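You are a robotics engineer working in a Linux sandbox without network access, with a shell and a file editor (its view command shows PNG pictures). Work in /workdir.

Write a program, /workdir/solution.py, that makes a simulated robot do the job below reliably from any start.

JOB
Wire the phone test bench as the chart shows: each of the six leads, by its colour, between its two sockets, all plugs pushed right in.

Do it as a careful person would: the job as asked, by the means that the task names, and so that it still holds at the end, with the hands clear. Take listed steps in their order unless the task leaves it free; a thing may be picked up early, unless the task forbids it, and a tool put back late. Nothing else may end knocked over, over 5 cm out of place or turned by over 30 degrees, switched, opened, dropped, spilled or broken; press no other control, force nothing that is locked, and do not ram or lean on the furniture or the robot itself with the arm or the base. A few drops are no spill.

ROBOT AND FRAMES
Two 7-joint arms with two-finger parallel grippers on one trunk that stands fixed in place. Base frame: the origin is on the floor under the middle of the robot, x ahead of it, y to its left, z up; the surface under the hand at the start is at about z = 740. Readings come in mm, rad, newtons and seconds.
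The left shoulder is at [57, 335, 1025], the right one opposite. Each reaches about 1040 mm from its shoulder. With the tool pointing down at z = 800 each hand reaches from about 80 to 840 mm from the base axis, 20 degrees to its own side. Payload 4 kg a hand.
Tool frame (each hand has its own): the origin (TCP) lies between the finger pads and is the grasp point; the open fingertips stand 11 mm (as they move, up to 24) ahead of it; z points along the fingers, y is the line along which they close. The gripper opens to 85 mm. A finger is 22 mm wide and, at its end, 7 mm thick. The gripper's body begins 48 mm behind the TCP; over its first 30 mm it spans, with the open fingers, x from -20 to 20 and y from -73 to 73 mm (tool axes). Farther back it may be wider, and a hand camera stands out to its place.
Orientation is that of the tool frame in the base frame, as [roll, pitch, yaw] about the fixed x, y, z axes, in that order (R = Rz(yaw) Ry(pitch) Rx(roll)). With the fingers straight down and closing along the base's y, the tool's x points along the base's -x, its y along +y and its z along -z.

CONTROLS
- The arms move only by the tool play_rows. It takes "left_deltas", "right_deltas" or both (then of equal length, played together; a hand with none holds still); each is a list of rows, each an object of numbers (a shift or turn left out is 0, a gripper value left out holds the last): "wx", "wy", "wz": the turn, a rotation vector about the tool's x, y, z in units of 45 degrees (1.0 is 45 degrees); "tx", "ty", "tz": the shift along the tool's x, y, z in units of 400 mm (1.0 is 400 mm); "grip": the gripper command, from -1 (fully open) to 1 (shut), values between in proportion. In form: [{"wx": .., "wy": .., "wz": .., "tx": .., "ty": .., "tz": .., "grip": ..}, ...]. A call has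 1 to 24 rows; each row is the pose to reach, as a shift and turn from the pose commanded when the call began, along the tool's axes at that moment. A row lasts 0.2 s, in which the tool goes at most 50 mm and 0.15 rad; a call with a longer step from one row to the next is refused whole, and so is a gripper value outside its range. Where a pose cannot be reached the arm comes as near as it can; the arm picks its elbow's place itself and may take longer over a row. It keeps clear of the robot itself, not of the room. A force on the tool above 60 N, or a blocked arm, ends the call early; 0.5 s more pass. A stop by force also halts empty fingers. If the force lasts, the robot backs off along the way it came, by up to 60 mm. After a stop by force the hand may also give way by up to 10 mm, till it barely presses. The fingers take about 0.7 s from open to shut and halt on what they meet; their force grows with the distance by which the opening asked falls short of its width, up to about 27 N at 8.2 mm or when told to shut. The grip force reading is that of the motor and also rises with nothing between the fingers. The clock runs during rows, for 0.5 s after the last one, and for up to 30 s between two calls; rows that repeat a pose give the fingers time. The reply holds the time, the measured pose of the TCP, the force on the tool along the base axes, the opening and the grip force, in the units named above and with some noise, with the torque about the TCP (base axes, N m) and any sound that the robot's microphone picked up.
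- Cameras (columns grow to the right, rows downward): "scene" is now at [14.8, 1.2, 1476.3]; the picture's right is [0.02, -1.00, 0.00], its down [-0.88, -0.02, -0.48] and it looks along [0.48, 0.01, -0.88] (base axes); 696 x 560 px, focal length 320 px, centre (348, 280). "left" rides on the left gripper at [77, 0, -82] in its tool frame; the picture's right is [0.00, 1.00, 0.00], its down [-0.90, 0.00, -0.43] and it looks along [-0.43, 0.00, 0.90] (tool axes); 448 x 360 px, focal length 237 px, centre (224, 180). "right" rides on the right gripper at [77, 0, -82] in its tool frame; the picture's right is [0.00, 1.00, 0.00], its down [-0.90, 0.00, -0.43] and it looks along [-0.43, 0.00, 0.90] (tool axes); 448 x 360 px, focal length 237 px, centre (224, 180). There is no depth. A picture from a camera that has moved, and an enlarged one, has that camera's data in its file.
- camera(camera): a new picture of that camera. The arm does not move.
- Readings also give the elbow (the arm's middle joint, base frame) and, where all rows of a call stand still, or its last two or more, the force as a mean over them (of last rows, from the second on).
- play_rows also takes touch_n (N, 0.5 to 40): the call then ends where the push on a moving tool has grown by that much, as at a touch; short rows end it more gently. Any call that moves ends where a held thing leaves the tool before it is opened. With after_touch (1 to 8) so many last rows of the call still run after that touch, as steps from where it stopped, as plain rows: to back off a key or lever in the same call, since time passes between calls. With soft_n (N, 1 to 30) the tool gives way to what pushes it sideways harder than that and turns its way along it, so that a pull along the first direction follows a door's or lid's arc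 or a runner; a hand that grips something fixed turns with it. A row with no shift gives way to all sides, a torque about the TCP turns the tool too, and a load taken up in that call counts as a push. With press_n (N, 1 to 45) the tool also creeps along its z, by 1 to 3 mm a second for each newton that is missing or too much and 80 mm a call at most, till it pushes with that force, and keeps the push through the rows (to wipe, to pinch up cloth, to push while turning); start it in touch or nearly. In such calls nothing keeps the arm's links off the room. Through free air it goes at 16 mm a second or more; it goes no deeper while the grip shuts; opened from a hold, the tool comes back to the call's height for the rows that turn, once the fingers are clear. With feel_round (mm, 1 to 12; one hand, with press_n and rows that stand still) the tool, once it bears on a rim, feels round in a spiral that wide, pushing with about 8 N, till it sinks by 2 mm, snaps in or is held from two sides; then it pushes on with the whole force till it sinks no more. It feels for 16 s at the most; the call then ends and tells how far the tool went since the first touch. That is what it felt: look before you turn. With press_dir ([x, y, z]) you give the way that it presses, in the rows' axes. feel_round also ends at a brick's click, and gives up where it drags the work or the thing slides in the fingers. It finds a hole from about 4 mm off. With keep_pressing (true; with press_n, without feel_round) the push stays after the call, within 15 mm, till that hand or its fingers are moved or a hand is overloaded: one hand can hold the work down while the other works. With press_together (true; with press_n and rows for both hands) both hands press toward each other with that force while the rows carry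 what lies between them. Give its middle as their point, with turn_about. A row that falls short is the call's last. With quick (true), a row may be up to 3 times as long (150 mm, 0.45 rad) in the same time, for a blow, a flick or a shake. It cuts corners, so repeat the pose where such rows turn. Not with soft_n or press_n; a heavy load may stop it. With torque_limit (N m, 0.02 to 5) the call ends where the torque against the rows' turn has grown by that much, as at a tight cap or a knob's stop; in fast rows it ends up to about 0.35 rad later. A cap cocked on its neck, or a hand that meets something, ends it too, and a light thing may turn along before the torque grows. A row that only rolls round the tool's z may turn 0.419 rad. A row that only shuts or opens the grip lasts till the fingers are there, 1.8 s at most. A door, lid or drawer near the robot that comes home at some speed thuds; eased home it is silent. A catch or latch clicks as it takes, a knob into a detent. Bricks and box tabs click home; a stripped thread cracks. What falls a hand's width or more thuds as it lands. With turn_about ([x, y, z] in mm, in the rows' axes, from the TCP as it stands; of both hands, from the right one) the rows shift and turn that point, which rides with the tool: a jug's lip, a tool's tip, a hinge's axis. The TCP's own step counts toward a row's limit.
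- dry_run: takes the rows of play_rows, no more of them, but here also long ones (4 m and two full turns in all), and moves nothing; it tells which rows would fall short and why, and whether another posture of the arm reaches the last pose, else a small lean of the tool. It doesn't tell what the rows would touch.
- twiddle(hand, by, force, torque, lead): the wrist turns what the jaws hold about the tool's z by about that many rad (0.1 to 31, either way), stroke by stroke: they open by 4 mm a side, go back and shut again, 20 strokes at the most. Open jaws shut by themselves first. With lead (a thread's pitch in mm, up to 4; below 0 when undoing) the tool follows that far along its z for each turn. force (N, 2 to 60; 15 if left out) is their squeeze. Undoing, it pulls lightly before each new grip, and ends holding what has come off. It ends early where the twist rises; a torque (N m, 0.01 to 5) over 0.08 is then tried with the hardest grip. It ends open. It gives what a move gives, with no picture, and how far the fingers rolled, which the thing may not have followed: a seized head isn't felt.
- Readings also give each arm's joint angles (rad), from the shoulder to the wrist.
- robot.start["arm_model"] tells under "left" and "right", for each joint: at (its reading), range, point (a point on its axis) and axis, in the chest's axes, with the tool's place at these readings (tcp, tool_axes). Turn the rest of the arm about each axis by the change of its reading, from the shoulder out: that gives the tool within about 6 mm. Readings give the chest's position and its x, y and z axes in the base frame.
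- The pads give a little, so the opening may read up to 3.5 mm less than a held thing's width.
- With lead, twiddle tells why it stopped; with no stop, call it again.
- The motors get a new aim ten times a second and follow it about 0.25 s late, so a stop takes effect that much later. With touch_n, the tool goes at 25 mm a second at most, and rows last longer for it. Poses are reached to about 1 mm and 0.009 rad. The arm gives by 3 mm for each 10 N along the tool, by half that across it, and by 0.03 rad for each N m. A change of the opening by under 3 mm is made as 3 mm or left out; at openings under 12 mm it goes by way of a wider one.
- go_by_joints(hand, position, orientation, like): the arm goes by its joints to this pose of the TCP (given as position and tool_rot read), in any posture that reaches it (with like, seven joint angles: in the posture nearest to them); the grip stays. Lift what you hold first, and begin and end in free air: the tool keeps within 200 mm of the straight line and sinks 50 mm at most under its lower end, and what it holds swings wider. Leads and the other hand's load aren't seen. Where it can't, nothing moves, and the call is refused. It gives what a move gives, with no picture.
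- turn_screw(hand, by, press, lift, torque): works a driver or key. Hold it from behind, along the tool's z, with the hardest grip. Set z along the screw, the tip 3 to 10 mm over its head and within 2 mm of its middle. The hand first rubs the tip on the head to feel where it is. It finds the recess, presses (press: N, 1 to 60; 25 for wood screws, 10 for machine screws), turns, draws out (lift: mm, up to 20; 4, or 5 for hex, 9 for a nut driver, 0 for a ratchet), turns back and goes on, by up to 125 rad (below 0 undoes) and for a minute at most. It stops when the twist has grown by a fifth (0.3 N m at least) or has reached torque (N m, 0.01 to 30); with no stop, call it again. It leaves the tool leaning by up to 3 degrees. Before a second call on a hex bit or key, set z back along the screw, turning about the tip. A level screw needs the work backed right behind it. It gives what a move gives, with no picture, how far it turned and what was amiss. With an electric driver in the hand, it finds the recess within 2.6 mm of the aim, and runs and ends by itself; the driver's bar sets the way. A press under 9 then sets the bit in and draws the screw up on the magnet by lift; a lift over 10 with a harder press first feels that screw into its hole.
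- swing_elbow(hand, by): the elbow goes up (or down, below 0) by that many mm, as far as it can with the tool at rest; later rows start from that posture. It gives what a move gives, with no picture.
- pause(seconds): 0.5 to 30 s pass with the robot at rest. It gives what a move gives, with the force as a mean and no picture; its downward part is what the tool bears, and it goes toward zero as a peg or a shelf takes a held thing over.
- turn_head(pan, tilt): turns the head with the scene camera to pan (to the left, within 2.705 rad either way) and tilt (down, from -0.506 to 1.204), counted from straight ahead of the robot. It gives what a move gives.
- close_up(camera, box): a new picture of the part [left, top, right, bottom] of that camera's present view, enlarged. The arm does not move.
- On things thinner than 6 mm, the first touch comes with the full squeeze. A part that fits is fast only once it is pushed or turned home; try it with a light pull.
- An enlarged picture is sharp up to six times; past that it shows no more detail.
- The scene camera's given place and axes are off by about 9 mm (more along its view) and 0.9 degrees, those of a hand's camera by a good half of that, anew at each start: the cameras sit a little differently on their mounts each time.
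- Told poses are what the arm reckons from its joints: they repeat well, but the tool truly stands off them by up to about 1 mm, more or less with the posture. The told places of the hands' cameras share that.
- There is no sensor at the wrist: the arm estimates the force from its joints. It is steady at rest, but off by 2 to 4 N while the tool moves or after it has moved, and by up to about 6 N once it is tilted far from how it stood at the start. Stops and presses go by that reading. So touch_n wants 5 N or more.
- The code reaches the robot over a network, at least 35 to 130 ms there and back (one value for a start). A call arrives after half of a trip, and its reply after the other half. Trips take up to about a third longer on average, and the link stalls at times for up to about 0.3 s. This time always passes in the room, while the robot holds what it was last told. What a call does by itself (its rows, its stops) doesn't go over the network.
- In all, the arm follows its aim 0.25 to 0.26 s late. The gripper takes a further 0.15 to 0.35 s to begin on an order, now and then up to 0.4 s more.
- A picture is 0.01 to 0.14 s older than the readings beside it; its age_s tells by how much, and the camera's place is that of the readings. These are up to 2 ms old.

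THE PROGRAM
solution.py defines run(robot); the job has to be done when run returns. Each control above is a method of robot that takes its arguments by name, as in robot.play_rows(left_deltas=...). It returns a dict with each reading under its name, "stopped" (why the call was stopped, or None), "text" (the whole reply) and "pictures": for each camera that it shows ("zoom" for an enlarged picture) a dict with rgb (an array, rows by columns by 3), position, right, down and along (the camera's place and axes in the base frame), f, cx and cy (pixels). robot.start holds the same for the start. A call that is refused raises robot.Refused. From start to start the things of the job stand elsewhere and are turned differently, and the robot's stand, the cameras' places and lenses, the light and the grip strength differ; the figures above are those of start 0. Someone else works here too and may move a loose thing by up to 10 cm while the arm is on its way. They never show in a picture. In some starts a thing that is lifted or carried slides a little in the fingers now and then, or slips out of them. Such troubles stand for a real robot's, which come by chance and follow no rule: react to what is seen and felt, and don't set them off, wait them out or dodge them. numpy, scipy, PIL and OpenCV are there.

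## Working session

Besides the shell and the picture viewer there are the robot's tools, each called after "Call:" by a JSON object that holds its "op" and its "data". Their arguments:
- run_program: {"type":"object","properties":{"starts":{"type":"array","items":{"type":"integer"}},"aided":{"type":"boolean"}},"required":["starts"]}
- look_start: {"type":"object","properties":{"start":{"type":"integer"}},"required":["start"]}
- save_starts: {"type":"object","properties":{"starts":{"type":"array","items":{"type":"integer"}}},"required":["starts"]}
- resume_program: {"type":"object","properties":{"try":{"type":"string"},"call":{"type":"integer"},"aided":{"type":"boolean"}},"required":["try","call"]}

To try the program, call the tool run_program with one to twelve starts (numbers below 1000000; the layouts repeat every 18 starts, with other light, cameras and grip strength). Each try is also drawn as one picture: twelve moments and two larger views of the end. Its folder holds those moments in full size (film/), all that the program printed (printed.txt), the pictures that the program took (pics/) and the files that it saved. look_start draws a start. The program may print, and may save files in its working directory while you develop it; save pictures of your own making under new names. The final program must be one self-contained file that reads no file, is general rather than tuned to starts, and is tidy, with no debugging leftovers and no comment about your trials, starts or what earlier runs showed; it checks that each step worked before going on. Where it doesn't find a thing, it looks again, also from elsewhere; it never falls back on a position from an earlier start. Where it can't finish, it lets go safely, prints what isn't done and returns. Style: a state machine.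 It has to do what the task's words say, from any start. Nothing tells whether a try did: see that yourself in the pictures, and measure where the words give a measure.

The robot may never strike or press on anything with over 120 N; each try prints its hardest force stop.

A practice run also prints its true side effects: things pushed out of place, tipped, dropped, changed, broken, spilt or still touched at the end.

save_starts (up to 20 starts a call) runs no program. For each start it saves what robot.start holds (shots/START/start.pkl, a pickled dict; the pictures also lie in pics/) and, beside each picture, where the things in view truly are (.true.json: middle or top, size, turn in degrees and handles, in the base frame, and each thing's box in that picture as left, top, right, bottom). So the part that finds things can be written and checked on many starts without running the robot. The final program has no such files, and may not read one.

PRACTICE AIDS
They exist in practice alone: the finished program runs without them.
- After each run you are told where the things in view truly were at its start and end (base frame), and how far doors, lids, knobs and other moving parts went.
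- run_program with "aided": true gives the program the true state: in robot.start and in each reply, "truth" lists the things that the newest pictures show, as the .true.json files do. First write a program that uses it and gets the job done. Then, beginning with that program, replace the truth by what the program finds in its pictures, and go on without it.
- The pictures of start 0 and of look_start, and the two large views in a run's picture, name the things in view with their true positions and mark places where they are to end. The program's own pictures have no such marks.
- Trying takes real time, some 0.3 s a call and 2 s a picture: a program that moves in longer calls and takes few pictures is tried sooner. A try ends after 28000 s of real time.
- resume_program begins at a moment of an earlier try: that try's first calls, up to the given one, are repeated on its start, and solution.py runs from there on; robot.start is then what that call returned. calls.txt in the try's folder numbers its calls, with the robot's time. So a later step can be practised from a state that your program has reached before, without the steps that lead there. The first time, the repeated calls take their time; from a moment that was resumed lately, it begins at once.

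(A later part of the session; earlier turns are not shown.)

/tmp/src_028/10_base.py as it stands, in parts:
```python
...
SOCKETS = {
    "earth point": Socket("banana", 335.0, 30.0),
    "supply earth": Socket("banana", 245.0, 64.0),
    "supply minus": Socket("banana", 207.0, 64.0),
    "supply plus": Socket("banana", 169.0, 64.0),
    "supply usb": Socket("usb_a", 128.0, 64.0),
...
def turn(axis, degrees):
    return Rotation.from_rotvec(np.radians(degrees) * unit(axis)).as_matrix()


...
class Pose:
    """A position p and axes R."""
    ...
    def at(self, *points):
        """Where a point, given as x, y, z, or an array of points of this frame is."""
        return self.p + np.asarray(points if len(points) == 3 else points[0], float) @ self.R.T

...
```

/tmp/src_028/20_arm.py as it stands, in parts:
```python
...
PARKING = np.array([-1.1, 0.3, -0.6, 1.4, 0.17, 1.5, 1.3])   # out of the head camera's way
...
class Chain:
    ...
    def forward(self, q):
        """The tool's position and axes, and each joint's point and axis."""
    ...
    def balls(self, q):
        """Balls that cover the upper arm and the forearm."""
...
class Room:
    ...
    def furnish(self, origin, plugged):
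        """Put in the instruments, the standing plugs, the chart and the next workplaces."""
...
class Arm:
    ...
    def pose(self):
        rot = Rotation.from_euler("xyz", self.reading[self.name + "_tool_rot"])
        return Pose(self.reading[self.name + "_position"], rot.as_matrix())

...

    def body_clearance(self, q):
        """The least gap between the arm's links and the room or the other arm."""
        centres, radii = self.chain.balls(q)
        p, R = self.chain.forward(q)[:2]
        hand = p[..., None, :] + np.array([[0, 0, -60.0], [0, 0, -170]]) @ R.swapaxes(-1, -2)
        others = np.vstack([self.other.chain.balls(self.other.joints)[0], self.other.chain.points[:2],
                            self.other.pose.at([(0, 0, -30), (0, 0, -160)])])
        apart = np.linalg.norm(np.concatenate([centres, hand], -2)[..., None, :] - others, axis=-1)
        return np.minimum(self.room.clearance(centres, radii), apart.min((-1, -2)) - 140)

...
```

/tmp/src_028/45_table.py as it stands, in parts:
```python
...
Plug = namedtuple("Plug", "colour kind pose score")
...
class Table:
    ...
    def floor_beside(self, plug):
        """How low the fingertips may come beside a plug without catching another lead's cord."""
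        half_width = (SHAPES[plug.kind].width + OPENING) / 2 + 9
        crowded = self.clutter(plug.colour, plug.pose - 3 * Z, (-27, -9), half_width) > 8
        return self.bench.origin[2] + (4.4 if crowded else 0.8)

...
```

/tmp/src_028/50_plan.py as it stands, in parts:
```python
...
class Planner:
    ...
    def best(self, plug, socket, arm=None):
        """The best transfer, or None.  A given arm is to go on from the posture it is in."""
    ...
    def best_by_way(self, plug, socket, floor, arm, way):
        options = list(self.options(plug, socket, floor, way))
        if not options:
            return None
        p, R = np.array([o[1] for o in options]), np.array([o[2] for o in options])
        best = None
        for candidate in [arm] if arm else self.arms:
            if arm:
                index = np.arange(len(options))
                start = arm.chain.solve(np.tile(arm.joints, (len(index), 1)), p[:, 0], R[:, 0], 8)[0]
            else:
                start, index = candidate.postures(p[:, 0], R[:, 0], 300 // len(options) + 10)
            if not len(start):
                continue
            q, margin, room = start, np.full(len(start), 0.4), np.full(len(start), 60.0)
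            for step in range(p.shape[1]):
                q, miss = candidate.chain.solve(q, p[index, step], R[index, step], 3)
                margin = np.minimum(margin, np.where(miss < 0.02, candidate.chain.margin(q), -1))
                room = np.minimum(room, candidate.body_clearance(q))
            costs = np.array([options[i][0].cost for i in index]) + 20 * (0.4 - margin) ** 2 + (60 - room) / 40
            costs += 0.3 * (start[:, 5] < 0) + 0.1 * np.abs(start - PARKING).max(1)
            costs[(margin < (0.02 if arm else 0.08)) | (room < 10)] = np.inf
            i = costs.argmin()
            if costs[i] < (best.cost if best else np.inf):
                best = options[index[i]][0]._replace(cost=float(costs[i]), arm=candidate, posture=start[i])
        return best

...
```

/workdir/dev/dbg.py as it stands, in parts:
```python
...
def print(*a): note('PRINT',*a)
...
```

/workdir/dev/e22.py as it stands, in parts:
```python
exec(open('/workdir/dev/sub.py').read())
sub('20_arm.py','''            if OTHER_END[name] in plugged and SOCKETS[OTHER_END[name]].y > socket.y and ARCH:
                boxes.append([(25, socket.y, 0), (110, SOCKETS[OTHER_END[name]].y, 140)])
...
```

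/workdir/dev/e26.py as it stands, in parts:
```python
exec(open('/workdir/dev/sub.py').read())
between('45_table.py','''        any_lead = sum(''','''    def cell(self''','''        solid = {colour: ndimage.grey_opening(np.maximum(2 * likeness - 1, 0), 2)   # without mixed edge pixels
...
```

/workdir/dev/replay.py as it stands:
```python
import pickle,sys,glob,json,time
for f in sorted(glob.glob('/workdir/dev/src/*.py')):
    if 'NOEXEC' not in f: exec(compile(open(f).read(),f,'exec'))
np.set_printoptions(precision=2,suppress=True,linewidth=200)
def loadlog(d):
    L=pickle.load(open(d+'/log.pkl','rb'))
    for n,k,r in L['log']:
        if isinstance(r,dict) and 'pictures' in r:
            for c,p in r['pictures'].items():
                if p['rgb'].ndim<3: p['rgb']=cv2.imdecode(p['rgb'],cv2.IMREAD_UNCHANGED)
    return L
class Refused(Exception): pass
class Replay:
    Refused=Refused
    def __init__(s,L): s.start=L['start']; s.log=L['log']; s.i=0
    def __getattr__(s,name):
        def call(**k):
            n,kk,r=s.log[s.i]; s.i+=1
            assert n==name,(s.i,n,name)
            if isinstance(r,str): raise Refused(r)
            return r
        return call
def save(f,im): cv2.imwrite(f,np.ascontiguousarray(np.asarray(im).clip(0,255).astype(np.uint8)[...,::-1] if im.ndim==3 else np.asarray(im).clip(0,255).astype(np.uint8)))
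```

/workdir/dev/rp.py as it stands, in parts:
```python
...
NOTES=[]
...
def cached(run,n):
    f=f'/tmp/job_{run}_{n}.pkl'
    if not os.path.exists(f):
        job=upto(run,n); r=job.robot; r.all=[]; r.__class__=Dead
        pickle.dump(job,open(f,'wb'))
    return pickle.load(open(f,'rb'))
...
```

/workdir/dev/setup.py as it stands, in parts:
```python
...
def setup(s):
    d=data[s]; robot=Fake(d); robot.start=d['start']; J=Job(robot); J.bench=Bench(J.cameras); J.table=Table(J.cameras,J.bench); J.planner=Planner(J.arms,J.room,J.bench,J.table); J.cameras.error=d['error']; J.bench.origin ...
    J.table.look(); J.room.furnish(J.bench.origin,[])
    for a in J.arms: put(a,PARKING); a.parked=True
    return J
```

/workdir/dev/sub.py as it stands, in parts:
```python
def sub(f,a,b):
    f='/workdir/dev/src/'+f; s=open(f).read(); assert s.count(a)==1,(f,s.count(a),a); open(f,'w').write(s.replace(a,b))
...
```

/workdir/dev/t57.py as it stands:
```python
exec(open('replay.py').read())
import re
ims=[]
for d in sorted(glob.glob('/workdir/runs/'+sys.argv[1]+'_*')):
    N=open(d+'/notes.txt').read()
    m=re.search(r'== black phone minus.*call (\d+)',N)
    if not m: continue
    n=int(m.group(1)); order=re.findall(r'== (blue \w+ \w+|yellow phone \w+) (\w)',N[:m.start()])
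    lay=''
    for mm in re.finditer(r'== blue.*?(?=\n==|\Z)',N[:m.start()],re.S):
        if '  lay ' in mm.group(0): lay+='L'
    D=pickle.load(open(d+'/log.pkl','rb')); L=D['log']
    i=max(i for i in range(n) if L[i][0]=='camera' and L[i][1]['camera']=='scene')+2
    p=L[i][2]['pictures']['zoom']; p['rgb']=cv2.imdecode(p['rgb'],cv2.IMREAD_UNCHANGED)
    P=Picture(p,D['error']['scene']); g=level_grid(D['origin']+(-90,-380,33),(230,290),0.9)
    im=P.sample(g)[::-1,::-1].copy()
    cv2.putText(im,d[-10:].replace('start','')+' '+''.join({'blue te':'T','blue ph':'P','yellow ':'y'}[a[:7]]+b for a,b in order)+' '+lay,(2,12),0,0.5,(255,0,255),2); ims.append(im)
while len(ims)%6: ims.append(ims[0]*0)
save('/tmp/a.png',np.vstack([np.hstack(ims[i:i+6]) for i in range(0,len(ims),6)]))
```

View /tmp/a.png

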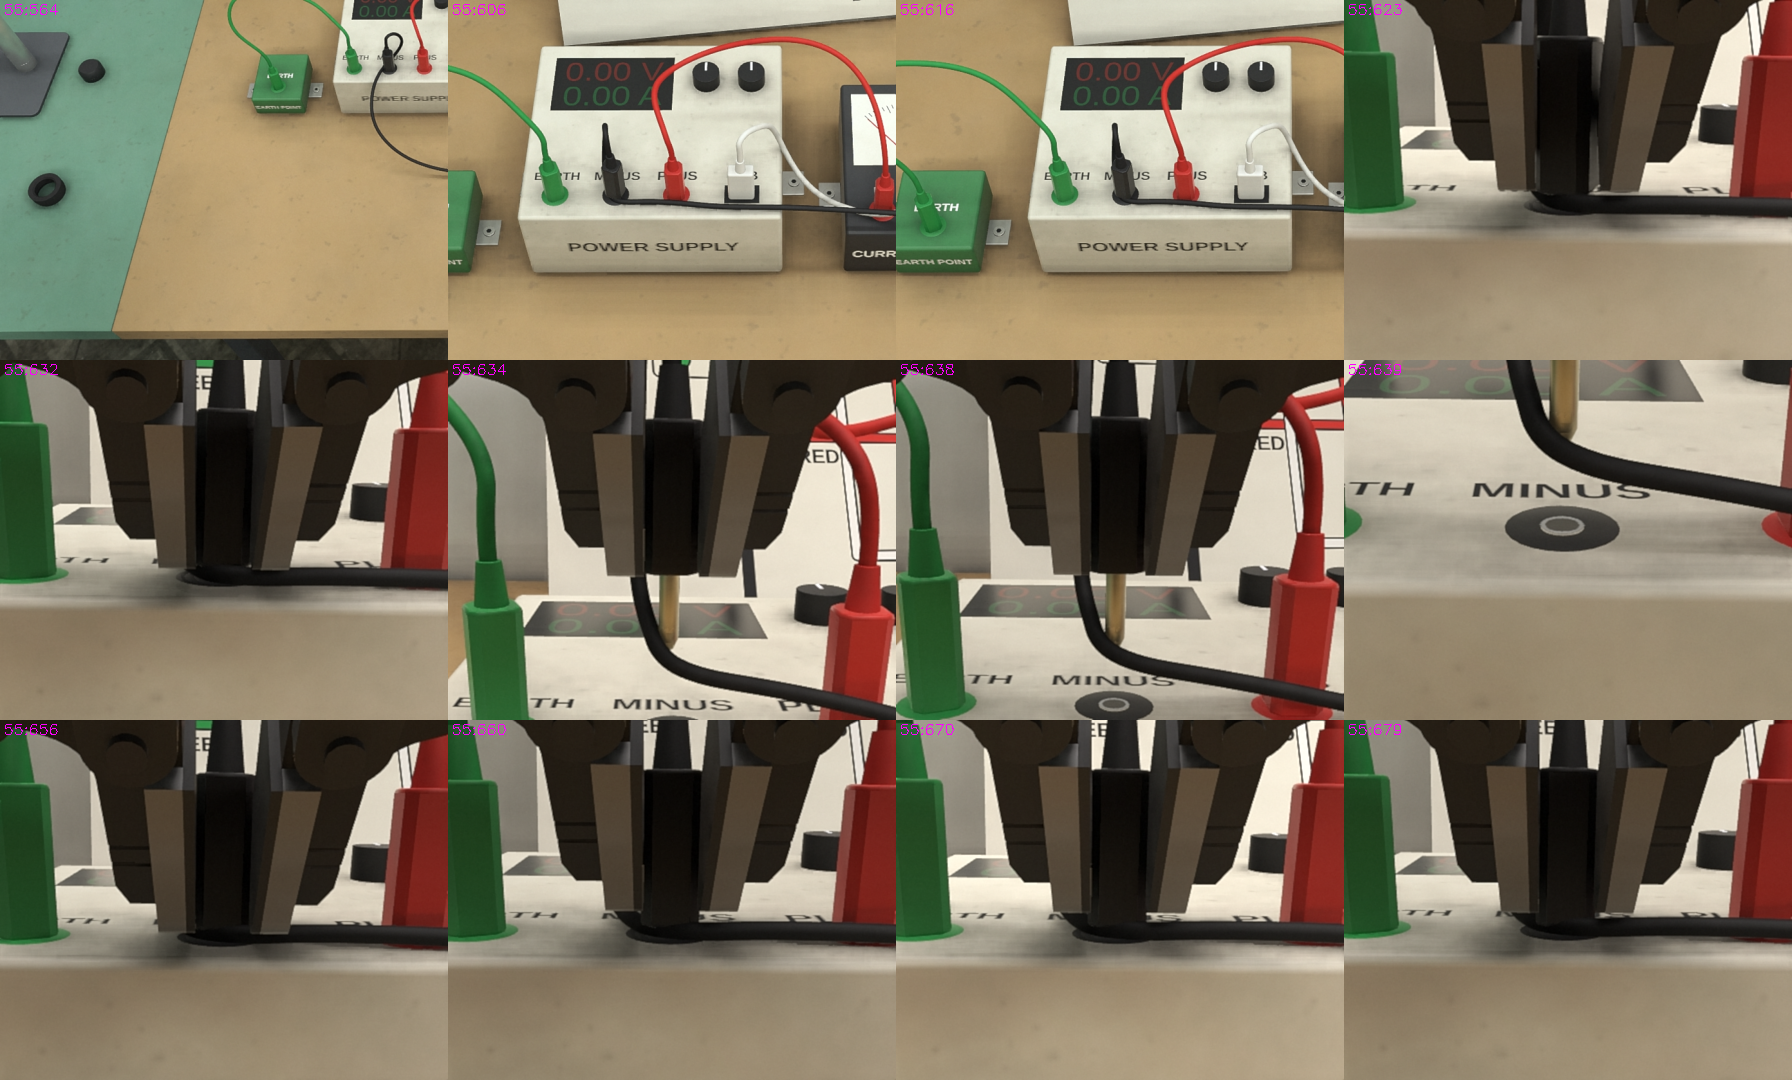

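```bash
cd /workdir/dev; cat > t64.py <<'E'
import glob,re,sys,collections
S=collections.defaultdict(list)
for run in sys.argv[1:]:
  for f in sorted(glob.glob(f'../runs/{run}_*/notes.txt')):
    B=[]
    for l in open(f):
        if l.startswith('== '): B.append([l])
        elif B: B[-1].append(l)
    for i,b in enumerate(B):
        w=b[0].split()
        if w[1] in('tug','doubt'): continue
        col=w[2] if w[1]=='unplug' else w[1]
        fr=[l for l in b if l.startswith('  free')]; lay=[l for l in b if l.startswith('  lay')]
        if not fr and not lay: continue
        pat=''.join(x[0] for x in re.findall('True|False',fr[-1])) if fr else ('U' if w[1]=='unplug' else 'cov')
        nxt=B[i+1][0].split()[1] if i+1<len(B) else ''
        tr=any(l.startswith('TROUBLE') for l in b)
        ly=' '.join(lay[0].split()[-3:-1]) if lay else '-'
        S[col].append((pat,ly,'UNPLUG' if nxt=='unplug' else 'TR' if tr else 'ok',f[8:11]+'_'+f[17:19]))
for c,v in S.items():
    print(c)
    C=collections.defaultdict(list)
    for x in v: C[x[:3]].append(x[3])
    for k in sorted(C): print('   ',k,len(C[k]),C[k][:6] if c=='black' and k[1]!='-' or k[2]!='ok' else '')
E
python3 t64.py 025 026 027 028
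```

```text
red
    ('FF', '0 -35', 'ok') 8 
    ('FF', '0 0', 'ok') 1 
    ('FF', '0 35', 'ok') 2 
    ('FFF', '-', 'TR') 1 ['026_67']
    ('FFF', '0 0', 'TR') 1 ['026_75']
    ('FFF', '0 0', 'ok') 15 
    ('FFF', '0 35', 'ok') 11 
    ('FFF', '0 70', 'ok') 3 
    ('TFF', '0 0', 'ok') 2 
    ('TT', '-', 'ok') 2 
    ('TTT', '-', 'ok') 1 
    ('cov', '0 70', 'ok') 3 
yellow
    ('FF', '0 -35', 'ok') 1 
    ('FF', '0 0', 'ok') 1 
    ('FFF', '-', 'TR') 1 ['026_86']
    ('FFF', '0 0', 'ok') 6 
    ('FFF', '0 35', 'ok') 19 
    ('FFF', '20 -70', 'ok') 2 
    ('FT', '0 -35', 'ok') 1 
    ('FT', '0 35', 'ok') 1 
    ('FTF', '-', 'TR') 2 ['026_86', '026_86']
    ('FTF', '0 0', 'ok') 1 
    ('FTF', '0 35', 'ok') 4 
    ('FTT', '-', 'TR') 1 ['028_68']
    ('TT', '-', 'ok') 3 
    ('TTT', '-', 'ok') 10 
    ('U', '0 0', 'ok') 1 
    ('U', '0 35', 'ok') 1 
white
    ('FF', '0 -35', 'TR') 1 ['025_68']
    ('FF', '0 -35', 'ok') 2 
    ('FFF', '0 -35', 'ok') 2 
    ('FFF', '0 70', 'ok') 7 
    ('TF', '0 35', 'ok') 2 
    ('TT', '-', 'ok') 2 
    ('TTT', '-', 'ok') 32 
    ('U', '0 0', 'ok') 1 
    ('U', '0 70', 'ok') 1 
    ('cov', '0 -35', 'ok') 1 
blue
    ('FFF', '-', 'TR') 1 ['028_77']
    ('FFF', '0 -35', 'ok') 2 
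    ('FFF', '0 -70', 'ok') 1 
    ('FFF', '0 0', 'ok') 1 
    ('FFF', '0 70', 'ok') 2 
    ('FTF', '0 -35', 'ok') 2 
    ('FTF', '0 0', 'ok') 1 
    ('FTF', '0 35', 'ok') 5 
    ('TT', '-', 'UNPLUG') 4 ['025_68', '026_86', '027_72', '028_68']
    ('TT', '-', 'ok') 10 
    ('TTF', '0 -35', 'ok') 4 
    ('TTF', '0 -70', 'UNPLUG') 1 ['027_77']
    ('TTF', '0 0', 'ok') 1 
    ('TTF', '20 -70', 'ok') 3 
    ('TTF', '40 -70', 'ok') 2 
    ('TTT', '-', 'TR') 1 ['025_65']
    ('TTT', '-', 'ok') 11 
    ('U', '0 -35', 'ok') 2 
    ('U', '0 -70', 'ok') 6 
    ('U', '0 0', 'ok') 3 
    ('U', '0 35', 'ok') 2 
green
    ('TTT', '-', 'TR') 3 ['025_57', '026_73', '028_67']
    ('TTT', '-', 'UNPLUG') 2 ['026_74', '027_74']
    ('TTT', '-', 'ok') 45 
    ('U', '0 0', 'ok') 2 
black
    ('FFT', '20 -70', 'UNPLUG') 2 ['026_73', '027_73']
    ('FFT', '20 -70', 'ok') 1 ['028_73']
    ('FTT', '20 -70', 'UNPLUG') 1 ['027_55']
    ('FTT', '20 -70', 'ok') 2 ['025_55', '028_55']
    ('TFF', '0 35', 'ok') 1 ['025_64']
    ('TTT', '-', 'TR') 2 ['027_72', '027_72']
    ('TTT', '-', 'ok') 41 
    ('U', '20 -70', 'UNPLUG') 2 ['026_73', '027_55']
    ('U', '20 -70', 'ok') 3 ['026_73', '027_55', '027_73']
```

```bash
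cd /workdir/dev; cat setup.py; echo ------; cat t37.py; echo -----; cat rp.py
```

```text
exec(open('t6.py').read().split("for s in range(18)")[0])
def put(a,q):
    p,R=a.chain.forward(q)[:2]
    a.reading=dict(a.reading,**{a.name+'_joint angles':q,a.name+'_position':p,a.name+'_tool_rot':Rotation.from_matrix(R).as_euler('xyz')}); a.aim=a.pose
def note(*a): pass
def setup(s):
    d=data[s]; robot=Fake(d); robot.start=d['start']; J=Job(robot); J.bench=Bench(J.cameras); J.table=Table(J.cameras,J.bench); J.planner=Planner(J.arms,J.room,J.bench,J.table); J.cameras.error=d['error']; J.bench.origin=d['origin']
    J.table.look(); J.room.furnish(J.bench.origin,[])
    for a in J.arms: put(a,PARKING); a.parked=True
    return J
------
exec(open('setup.py').read())
for s in map(int,sys.argv[1:]):
  J=setup(s); print('start',s,J.bench.origin)
  for sock in SOCKETS:
    if sock=='x': continue
    J.room.furnish(J.bench.origin,[])
    side=SOCKETS[OTHER_END[sock]].y-SOCKETS[sock].y
    row=[]
    for sd in (side,-side):
        J.planner.offered={c:[] for c in CHART}; t0=time.time()
        sp=next(J.planner.laying_spots(sock,sd),None)
        row.append((None if sp is None else (sp-J.bench.origin).round()[:2].tolist(), None if sp is None else (J.planner.offered[COLOUR_OF[sock]][0]-J.bench.origin).round()[:2].tolist(), round(time.time()-t0,1)))
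    print(sock,row)
-----
# replay a run through the Job up to a call; usage: exec(open('rp.py').read()); job=upto('023_start68',677)
import pickle,sys,glob,json,time,os
import traceback as _tb
NOTES=[]
def note(*a): NOTES.append(' '.join(map(str,a)))
SRC=os.environ.get('SRC','/workdir/dev/src')
for f in sorted(glob.glob(SRC+'/*.py')): exec(compile(open(f).read(),f,'exec'))
def rel(a,b):
    d=a.inverse()@b; return np.r_[d.p,np.degrees(rotation_vector(d.R))]
np.set_printoptions(precision=2,suppress=True,linewidth=200)
class Refused(Exception): pass
class Halt(BaseException): pass
class Replay:
    Refused=Refused
    def __init__(s,L,n): s.start=L['start']; s.all=L['log']; s.log=[]; s.n=n; s.clock=0
    def __getattr__(s,name):
        def call(**k):
            if len(s.log)>=s.n: raise Halt
            n,kk,r=s.all[len(s.log)]; s.log.append(0)
            if n!=name: print('diverged',len(s.log),n,name); raise Halt
            if isinstance(r,str): raise Refused(r)
            if 'pictures' in r:
                for c,p in r['pictures'].items():
                    if p['rgb'].ndim<3: p['rgb']=cv2.imdecode(p['rgb'],cv2.IMREAD_UNCHANGED)
            s.clock=r.get('clock',s.clock)
            return r
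        return call
def upto(run,n):
    L=pickle.load(open('/workdir/runs/'+run+'/log.pkl','rb')); job=Job(Replay(L,n))
    try: job.run(job.survey)
    except Halt: pass
    return job
def pic(job,i):
    c,p=list(job.robot.all[i][2]['pictures'].items())[0]
    if p['rgb'].ndim<3: p['rgb']=cv2.imdecode(p['rgb'],cv2.IMREAD_UNCHANGED)
    n,k,_=job.robot.all[i]
    return Picture(p,job.cameras.error[k['camera']])
def save(f,im): cv2.imwrite(f,np.ascontiguousarray(np.asarray(im).clip(0,255).astype(np.uint8)[...,::-1] if im.ndim==3 else np.asarray(im).clip(0,255).astype(np.uint8)))
def overlay(P,kind,pose,roll=0,pts=(),s=2):
    im=cv2.resize(P.rgb,None,fx=s,fy=s,interpolation=cv2.INTER_CUBIC).copy()
    for part in plug_parts(kind):
        h=cv2.convexHull(np.float32(P.project(pose.at(part@turn(X,roll).T))*s))
        cv2.polylines(im,[np.int32(h*16)],True,(0,255,0),1,cv2.LINE_AA,4)
    for p in pts: cv2.circle(im,tuple(np.int32(P.project(p)*s)),3,(255,0,255),-1)
    return im
def cached(run,n):
    f=f'/tmp/job_{run}_{n}.pkl'
    if not os.path.exists(f):
        job=upto(run,n); r=job.robot; r.all=[]; r.__class__=Dead
        pickle.dump(job,open(f,'wb'))
    return pickle.load(open(f,'rb'))
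class Dead: pass
```

```bash
cd /workdir/dev; cat > t65.py <<'E'
exec(open('setup.py').read())
J=setup(1); o=J.bench.origin; print(o)
J.room.furnish(o,[s for s in SOCKETS if s!='phone minus'])
J.table.floor_beside=lambda p:o[2]+0.8
H=(-80,-88,-95,-102,-110,-118,-126)
print(H)
for x in (-200,-185,-170,-150):
  for y in (-240,-200,-160,-120):
    row=[]
    for h in H:
        t=J.planner.best(Plug('black','banana',Pose(o+(x,y,5.5),turn(Z,h)),1),'phone minus')
        row.append('  -  ' if t is None else f'{t.arm.name[0]}{t.cost:4.1f}')
    print(x,y,*row)
E
time python3 t65.py
```

```text
[ 509.33 -100.47  740.99]
(-80, -88, -95, -102, -110, -118, -126)
-200 -240 r 2.6 r 2.6 r 2.6 r 2.6 r 2.2 r 2.5 r 2.5
-200 -200 r 2.6 r 2.6 r 2.6 r 2.4 r 2.4 r 2.4 r 2.5
-200 -160 l 2.4 l 2.2 r 2.4 l 2.3 l 2.4 r 2.5 r 2.4
-200 -120 l 1.8 l 1.6 l 1.5 l 1.5 l 1.5 l 1.5 l 1.6
-185 -240 r 2.6 r 2.6 r 2.6 r 2.6 r 2.5 r 2.5 r 2.5
-185 -200 r 2.6 r 2.6 r 2.6 r 2.6 r 2.5 r 2.5 r 2.5
-185 -160 l 2.1 l 2.5 l 2.5 r 2.6 r 2.6 r 2.5 r 2.5
-185 -120 l 1.9 l 1.6 l 1.6 l 1.6 l 1.6 l 1.6 l 1.7
-170 -240 r 2.6 r 2.6 r 2.6 r 2.5 r 2.5 r 2.5 r 2.5
-170 -200 r 2.6 r 2.6 r 2.6 r 2.5 r 2.5 r 2.5 r 2.5
-170 -160 l 2.3 r 2.6 r 2.6 r 2.6 r 2.5 r 2.6 r 2.5
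-170 -120 l 1.7 l 1.7 l 1.6 l 1.7 l 1.7 l 1.8 l 1.9
-150 -240 r 2.6 r 2.6 r 2.5 r 2.5 r 2.5 r 2.5 r 2.5
-150 -200 r 2.6 r 2.6 r 2.5 r 2.5 r 2.5 r 2.5 r 2.6
-150 -160 r 2.6 r 2.6 r 2.6 r 2.5 r 2.6 r 2.6 r 2.6
-150 -120 l 1.9 l 1.9 l 1.8 l 1.9 l 2.0 l 2.1 l 2.2
real	1m28.544s
user	1m28.135s
sys	0m0.279s
```

```bash
cd /workdir/dev; cat > t66.py <<'E'
exec(open('rp.py').read())
job=cached('028_start55',528)
print(NOTES[-4:]); o=job.bench.origin
free=job.plugs['black'][0]; P=job.planner
for h in (-80,-88,-95,-102,-110):
    pl=free._replace(pose=Pose(free.pose.p,turn(Z,h)))
    t=P.best(pl,'phone minus'); print(h,job.table.floor_beside(pl)-o[2],t and (t.arm.name,t.lean,t.cost))
a=job.arms[0]; a.reading=dict(a.reading,**{'left_joint angles':PARKING,'left_position':a.chain.forward(PARKING)[0]})
for h in (-80,-88,-95,-102,-110):
    pl=free._replace(pose=Pose(free.pose.p,turn(Z,h)))
    t=P.best(pl,'phone minus'); print(h,job.table.floor_beside(pl)-o[2],t and (t.arm.name,t.lean,t.cost))
E
SRC=/tmp/src_028 python3 t66.py; grep -A12 "def floor_beside" src/45_table.py
```

```text
['== black supply minus left 45 0.7 [-226.04  398.09    5.5 ] 95 floor 0.8 call 517 967.5', '  fine [-225.3   397.64    3.92] [ 0.   -0.01  1.  ] 0.83 moved [ 0.74 -0.45 -1.58] flat 4.1198849393906585 0.81', '  grip 45 0.7 11.2 [-1.46 -0.35 -0.  ] 0.97 None [ 5.27  0.   35.24] roll -3 0', '  free [-187.26 -234.53    5.5 ] [-95, -79, -125] [False, True, True]']
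-80 0.7999999999999545 ('right', 45, 3.443353250082416)
-88 0.7999999999999545 ('right', 45, 3.5172628674407296)
-95 0.7999999999999545 ('right', 45, 3.3408246523789495)
-102 0.7999999999999545 ('right', 45, 2.964880523713537)
-110 0.7999999999999545 ('right', 45, 2.6501394222710117)
-80 0.7999999999999545 ('right', 61, 2.608899389437085)
-88 0.7999999999999545 ('right', 61, 2.6218118897458997)
-95 0.7999999999999545 ('right', 61, 2.6343135796829973)
-102 0.7999999999999545 ('right', 61, 2.647644986406884)
-110 0.7999999999999545 ('right', 61, 2.4243439829378826)
    def floor_beside(self, plug):
        """How low the fingertips may come beside a plug without catching another lead's cord."""
        half_width = (SHAPES[plug.kind].width + OPENING) / 2 + 9
        crowded = self.clutter(plug.colour, plug.pose - 3 * Z, (-27, -9), half_width) > 8
        return self.bench.origin[2] + (4.4 if crowded else 0.8)

    def resting_point(self, cell, half_height):
        """The same for something that lies on an instrument, if that is seen there, or on the table."""
        for case in CASES:
            x, y, _ = self.point(cell, case.height + half_height) - self.bench.origin
            if CASE_FRONT < x < case.back and case.right < y < case.left:
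                return self.point(cell, case.height + half_height)
        return self.point(cell, half_height)
```

```bash
cd /workdir/dev; python3 - <<'E'
exec(open('/workdir/dev/sub.py').read())
sub('20_arm.py','''    def body_clearance(self, q):
        """The least gap between the arm's links and the room or the other arm."""
        centres, radii = self.chain.balls(q)
        p, R = self.chain.forward(q)[:2]
        hand = p[..., None, :] + np.array([[0, 0, -60.0], [0, 0, -170]]) @ R.swapaxes(-1, -2)
        others = np.vstack([self.other.chain.balls(self.other.joints)[0], self.other.chain.points[:2],
                            self.other.pose.at([(0, 0, -30), (0, 0, -160)])])
''','''    def body_clearance(self, q, beside=None):
        """The least gap between the arm's links and the room or the other arm, as it stands or in that posture."""
        centres, radii = self.chain.balls(q)
        p, R = self.chain.forward(q)[:2]
        hand = p[..., None, :] + np.array([[0, 0, -60.0], [0, 0, -170]]) @ R.swapaxes(-1, -2)
        other, beside = self.other.chain, self.other.joints if beside is None else beside
        others = np.vstack([other.balls(beside)[0], other.points[:2],
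                            Pose(*other.forward(beside)[:2]).at([(0, 0, -30), (0, 0, -160)])])
''')
sub('50_plan.py',"candidate.body_clearance(q))","candidate.body_clearance(q, PARKING))")
E
awk '/== green supply earth/{c++} c==1' ../runs/028_start67/notes.txt | head -50 | cut -c1-140
```

```text
== green supply earth left 45 0.7 [-180.87   64.16    5.5 ] -95 floor 4.4 call 532 867.4
  fine [-180.71   63.24    3.42] [-0.01 -0.07  1.  ] 0.8 moved [ 0.17 -0.92 -2.08] flat 3.6777483143554264 0.79
  grip 45 0.7 10.8 [ 0.91 -0.13  0.  ] 0.96 None [ 2.3   0.   38.01] roll -4 0
  free [-158.53  353.08    5.5 ] [78, 94, 152] [True, True, True]
  hold [ 1.5   1.58 -0.  ] 1.5 10.8 [ 0.7 -1.1 -3.6]
  crowd 0 1
  hold [ 0.   -0.02  0.  ] 1.6 10.8 [-0.5 -0.7  0.6]
  socket [ 0.72  0.22 -0.  ] 0.96
  rim 0.17 [-1.7  1.1  0. ]
  poke 4.0 0.15 [-3.4  0.9  6.8]
  poke 4.0 0.25 [-3.2  0.2  6.2]
  poke 4.0 0.5 [-2.9 -0.6  5.8]
  poke 6.5 0.62 [-1.8  1.1  8.4]
  poke 4.0 0.6 [-2.9 -0.6  4.2]
  poke 6.5 0.87 [-2.4  0.2  7.8]
  poke 4.0 0.9 [-3.4  0.5  5.8]
  poke 6.5 0.97 [-2.5  0.4  7.6]
  poke 4.0 1.0 [-3.3 -0.4  4.9]
  poke 6.5 1.2 [-3.6  0.1  7.4]
  poke 4.0 1.2 [-2.4  1.1  3.8]
  poke 6.5 1.42 [-2.1  1.9  5.9]
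  poke 4.0 1.35 [-1.1  0.   3.1]
  poke 6.5 1.49 [-1.6  0.9  6.8]
  poke 4.0 1.55 [-2.  -0.1  4.6]
  poke 6.5 2.12 [-2.2 -0.2  7.8]
  poke 4.0 1.92 [-2.2  1.2  3.3]
  poke 6.5 2.05 [-1.7  1.6  5. ]
  poke 4.0 2.05 [-1.  -1.   2.9]
  poke 6.5 2.2 [-1.1 -0.6  5.9]
  poke 4.0 2.55 [-2.4  1.3  4.2]
  poke 6.5 2.55 [-2.8  1.1  6.2]
  found 2.3 0.9 1.0
  push 1.0 [-11.32   0.02  -3.92] [ 1.3  1.3 12.6] False
  eased 10.72 -0.59
  wiggle Y -4 2.4 [-7.3  1.3  3.9] False
  wiggle Y 0 -1.2 [-12.2   0.3  11.7] False
  wiggle X 18 -2.1 [-6.6  5.2 15.2] False
  push -6.1 [2.27 1.1  0.85] [-5.3  0.4  4.9] False
  eased -2.13 0.14
  hold [-1.25  0.   -0.  ] 1.6 10.8 [-3.9  0.4  0.3]
  wiggle Y -7 0.1 [-6.1  0.8 17. ] False
  wiggle Y 0 -1.8 [-5.   1.1 13.8] False
  wiggle X 18 -1.8 [-4.8  5.2 15.7] False
  wiggle X 0 -1.9 [-4.4 -0.3 16.4] False
  wiggle Y 0 -2.0 [-4.3 -0.4 16.4] False
  wiggle X -18 -2.1 [-5.7 -2.7 12.8] False
  push -6.1 [ 2.25 -0.57 -0.96] [-1.9  0.4  6.8] False
  eased -1.92 0.32
  hold [-1.  0.  0.] 1.6 10.8 [-1.5 -1.4  2.3]
  wiggle Y -4 -0.0 [-6.8  2.5 21.9] False
```

```bash
cd /workdir/dev; cat > t67.py <<'E'
import glob,re,sys,numpy as np
n=0;P=[]
for run in sys.argv[1:]:
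  for f in sorted(glob.glob(f'../runs/{run}_*/notes.txt')):
    B=[]
    for l in open(f):
        if l.startswith('== '): B.append([l])
        elif B: B[-1].append(l)
    for b in B:
        pk=[l for l in b if l.startswith('  poke 4.0') or l.startswith('  poke 6.5') and 'phone usb' in b[0]]
        ps=[[float(x) for x in re.findall(r'-?\d+\.?\d*(?:e-?\d+)?',l)] for l in b if l.startswith('  push')]
        if not ps: continue
        n+=1; ps=np.array(ps); a=np.hypot(ps[:,2],ps[:,3]); tr=[l[:50] for l in b if l.startswith('TROUBLE')]
        hi='floor 4.4' in b[0]
        P.append((hi,len(pk),bool(tr),any('wiggle' in l for l in b)))
        if a.max()>3.5 or len(pk)>6: print(f[8:19],b[0][3:30],'HI' if hi else '',len(pk),a.max().round(1),a.argmax(),tr)
P=np.array(P,float)
for h in (0,1): print(h,(P[:,0]==h).sum(),P[P[:,0]==h].mean(0).round(2))
E
python3 t67.py 025 026 027 028
```

```text
025_start43 blue phone usb right 45 1.6 HI 5 3.8 5 ['TROUBLE something is caught under the plug in phon']
025_start55 yellow phone plus right 45   8 0.3 2 []
025_start55 white tester in left 45 1.8 HI 7 0.3 3 []
025_start57 green supply earth left 45   2 3.8 0 ['TROUBLE the green plug has slid back between the f']
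025_start58 blue phone usb right 53 2.0 HI 1 3.6 6 []
025_start61 blue phone usb right 45 1.6 HI 8 4.0 3 ['TROUBLE the blue plug slipped out of the fingers 3']
025_start61 blue phone usb right 45 1.6 HI 1 4.3 6 []
025_start64 white tester in left 45 1.3 HI 1 3.5 8 []
025_start68 white tester in left 45 1.4  7 3.9 29 ['TROUBLE the white plug does not snap into tester i']
026_start67 yellow meter out right 45 1 HI 14 4.8 9 []
026_start75 red supply plus right 45 1.  5 3.8 1 ['TROUBLE the red plug does not snap into supply plu']
026_start75 white tester in left 45 1.5 HI 1 3.8 8 []
026_start76 red meter in left 45 1.3 [-  14 0.6 4 []
026_start79 blue phone usb right 45 1.6  1 4.0 7 []
027_start68 blue phone usb left 45 4.0   7 4.0 21 ['TROUBLE the blue plug does not snap into phone usb']
028_start61 blue phone usb right 45 1.3  1 3.9 6 []
028_start67 green supply earth left 45  HI 12 3.9 0 ['TROUBLE the green plug does not go home in supply ']
028_start68 blue phone usb left 45 1.1   1 4.3 20 ['TROUBLE no clear way for the left arm 358\n']
028_start73 white tester in left 45 1.3 HI 9 0.2 4 []
0 530 [0.   1.26 0.02 0.11]
1 93 [1.   1.89 0.08 0.35]
```

```bash
cd /workdir/dev; grep -E "^==|TROUBLE|withdraw|^plugs|lay|free" ../runs/028_start77/notes.txt | sed -n 1,60p | cut -c1-190 | grep -vE "withdraw.*None|plugs \{\}"; echo; grep -B4 -A8 "TROUBLE no clear" ../runs/028_start68/notes.txt | grep -v standing| cut -c1-170
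```

```text
== yellow phone plus left 45 0.9 [ -87.73 -128.07    5.5 ] -90 floor 0.8 call 51 93.0
  free [-78.   107.54   5.5 ] [95, 111, 116] [True, True, True]
plugs {'yellow': [[-68.0, 112.0, 6.0, 105, 0.7]]}
== yellow meter out right 30 2.2 [-68.33 111.5    5.5 ] 105 floor 0.8 call 97 168.0
== white supply usb right 37 1.4 [-170.22   17.82    4.45] 85 floor 0.8 call 138 231.4
  free [-110.76 -172.89    4.45] [-118, -102, -122] [True, True, True]
plugs {'white': [[-90.0, -163.0, 4.0, -115, 0.94]]}
== white tester in left 45 0.9 [ -89.64 -163.15    4.45] -115 floor 4.4 call 180 299.8
== tug blue right [ -62.74 -308.92   24.3 ] -95 call 231 392.0
== blue tester out left 45 2.4 [-50.63 -11.93   4.45] 60 floor 0.8 call 244 422.6
  free [-167.19 -349.41    4.45] [-115, -99, -138] [False, False, False]
PRINT there is no room to lay out the blue lead
TROUBLE there is no room to lay out the blue lead 260
== blue phone usb right 61 2.5 [-166.58 -360.58    4.45] -100 floor 0.8 call 273 505.4
  free [-58.03 -24.32   4.45] [93, 109, 114] [False, False, False]
  lay [-171.08 -113.04    5.  ] 0 0 288
plugs {'blue': [[-132.0, -100.0, 4.0, -175, 0.81]]}
== blue tester out left 30 2.0 [-132.14 -100.43    4.45] -175 floor 0.8 call 323 603.6
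== red supply plus right 45 0.7 [-203.42  361.68    5.5 ] 105 floor 4.4 call 375 688.1
  lay [-189.51   39.56    5.  ] 0 70 390
plugs {'red': [[-162.0, 64.0, 6.0, -160, 0.9]]}
== red meter in left 37 1.3 [-161.88   64.24    5.5 ] -160 floor 0.8 call 420 776.4
PRINT    stopped 432 play_rows stopped in row 7 (left hand): the held thing left the tool; the commanded pose is now the measured one
TROUBLE the left arm did not arrive: stopped in row 7 (left hand): the held thing left the tool; the commanded pose is now the measured one 432
plugs {'red': [[-164.0, 62.0, 6.0, -160, 0.9]]}
== red meter in left 37 1.3 [-163.88   62.24    5.5 ] -160 floor 0.8 call 440 806.1
== green supply earth left 37 1.9 [-164.57  115.16    5.5 ] -85 floor 0.8 call 482 867.4
  free [-161.62  381.47    5.5 ] [132, 148, 147] [True, True, True]
plugs {'green': [[-124.0, 394.0, 6.0, 165, 0.92]]}
== green earth point left 45 2.1 [-124.22  393.84    5.5 ] 165 floor 0.8 call 524 933.8
== black supply minus right 45 0.7 [-129.37  254.61    5.5 ] 105 floor 0.8 call 567 1007.1
  free [-201.68 -331.3     5.5 ] [-119, -103, -123] [True, True, True]
plugs {'black': [[-211.0, -315.0, 6.0, -110, 0.74]]}
== black phone minus right 61 2.3 [-210.58 -315.34    5.5 ] -110 floor 0.8 call 610 1076.8

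  push -14.4 [-0.65 -0.62  0.08] [-3.4  4.2 16.4] True
  eased 0.68 0.03
  withdraw [-0.71 -0.    0.71] None [-0.4  0.3  1. ]
PRINT no clear way for the left arm
TROUBLE no clear way for the left arm 358
  withdraw [0. 0. 1.] None [-1.1  0.   1.3]
plugs {}
== green supply earth left 53 1.7 [-173.01  141.24    5.5 ] -95 floor 0.8 call 365 662.4
  fine [-173.57  140.37    5.06] [0.01 0.04 1.  ] 0.78 moved [-0.56 -0.87 -0.44] flat 5.066336781265363 0.76
  grip 53 1.7 10.8 [-0.53 -0.24 -0.  ] 0.91 None [ 2.94 -0.   35.36] roll 0 0
  free [-135.79  406.93    5.5 ] [122, 138, 139] [True, True, True]
  hold [ 1.  -0.2  0. ] -0.4 10.8 [ 0.6 -0.9  0.6]
```

```bash
cd /workdir/dev; python3 t57.py 028; grep -h -A8 "== black phone minus" ../runs/028_*/notes.txt | grep crowd | tr '\n' ' '
```

```text
  crowd 0 1   crowd 0 1   crowd 0 1   crowd 0 1   crowd 0 1   crowd 0 1   crowd 0 1   crowd 0 1   crowd 0 1   crowd 0 1   crowd 0 1   crowd 0 1 
```

View /tmp/a.png

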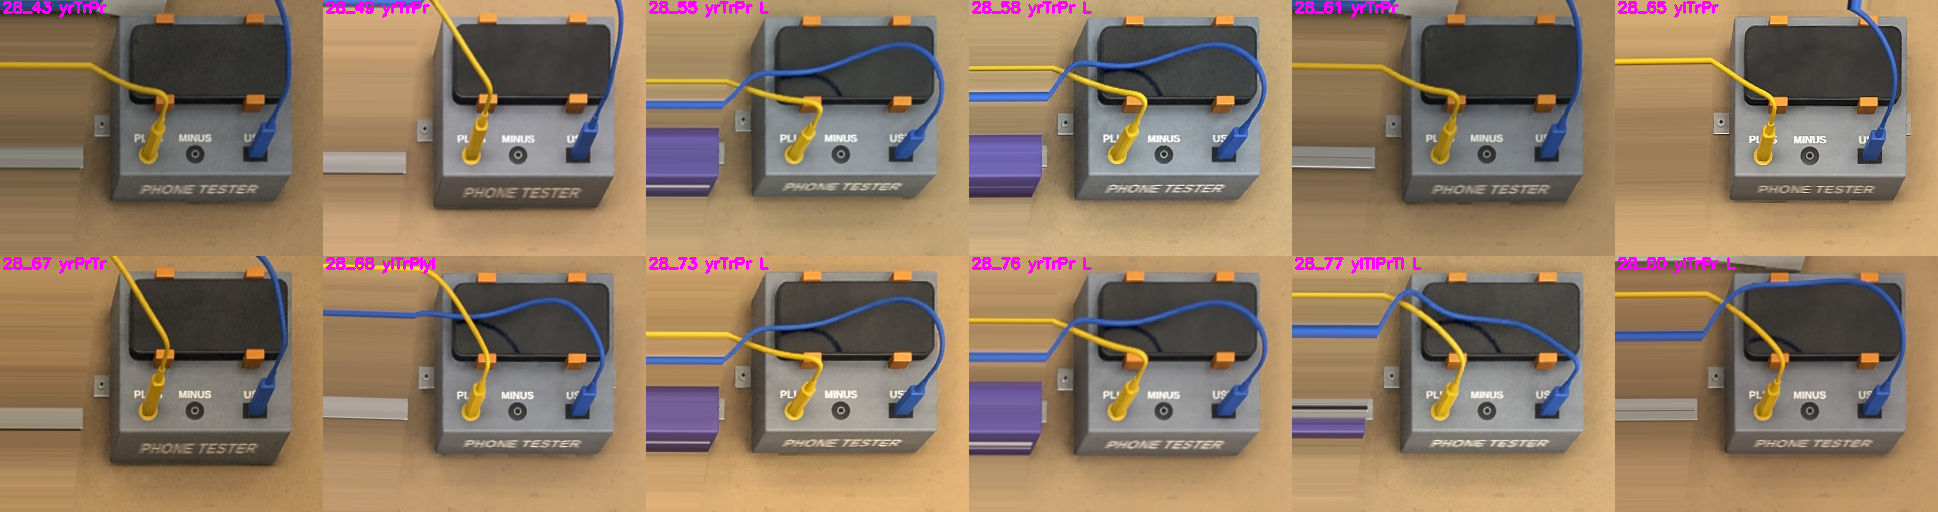

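```bash
cd /workdir/dev; grep -E "^==|standing" ../runs/028_start68/notes.txt | sed -E "s/\('(gre|red|whi|bla)'[^)]*\),? ?//g" | cut -c1-150 | sed -n 8,34p; ls ../runs/028_start68/film | tail -4; python3 -c "
from PIL import Image
im=Image.open('/workdir/runs/028_start68/film.png'); print(im.size)"
```

```text
  standing 166 []
== blue tester out right 45 0.8 [-178.72   76.74    4.45] 105 floor 0.8 call 169 321.9
  standing 211 [('blu', -86, 785.0, [763.0, 807.0])]
== unplug blue call 214 398.0
  standing 253 [('blu', -86, 785.0, [763.0, 807.0])]
== blue phone usb left 45 1.1 [-182.97 -326.01    4.45] -145 floor 0.8 call 256 491.0
  standing 362 [('blu', -86, 785.0, [763.0, 807.0]), ('blu', -269, 788.0, [767.0, 809.0])]
== green supply earth left 53 1.7 [-173.01  141.24    5.5 ] -95 floor 0.8 call 365 662.4
  standing 403 [('blu', -86, 785.0, [763.0, 807.0]), ('blu', -269, 788.0, [767.0, 809.0])]
== green earth point left 45 2.5 [-109.48  403.73    5.5 ] 170 floor 0.8 call 406 729.5
  standing 453 [('blu', -86, 785.0, [763.0, 807.0]), ('blu', -269, 788.0, [767.0, 809.0])]
== yellow phone plus left 30 2.4 [ -61.69 -208.19    5.5 ] -120 floor 4.4 call 456 817.5
  standing 529 [('blu', -88, 786.0, [763.0, 809.0]), ('blu', -269, 788.0, [768.0, 809.0])]
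== yellow meter out right 45 1.0 [-114.75   55.49    5.5 ] 125 floor 0.8 call 532 965.2
  standing 572 [('blu', -88, 786.0, [763.0, 809.0]), ('blu', -269, 788.0, [768.0, 809.0])]
== white tester in left 45 0.9 [ -38.95 -444.73    4.45] -85 floor 0.8 call 575 1033.3
  standing 622 [('blu', -87, 786.0, [763.0, 809.0]), ('blu', -269, 788.0, [768.0, 809.0])]
== white supply usb right 45 0.7 [-144.71  116.93    4.45] 125 floor 0.8 call 625 1142.6
  standing 709 [('blu', -87, 786.0, [763.0, 809.0]), ('blu', -269, 788.0, [768.0, 809.0])]
== black phone minus left 45 0.9 [-225.83 -232.07    5.5 ] -90 floor 0.8 call 712 1285.0
  standing 755 [('blu', -87, 786.0, [763.0, 809.0]), ('blu', -269, 788.0, [768.0, 809.0])]
== black supply minus right 45 1.2 [-204.58  272.32    5.5 ] 110 floor 0.8 call 758 1368.9
  standing 799 [('blu', -87, 786.0, [763.0, 809.0]), ('blu', -269, 788.0, [768.0, 809.0])]
08_868s.png
09_1092s.png
10_1285s.png
11_1444s.png
(1280, 1000)
```

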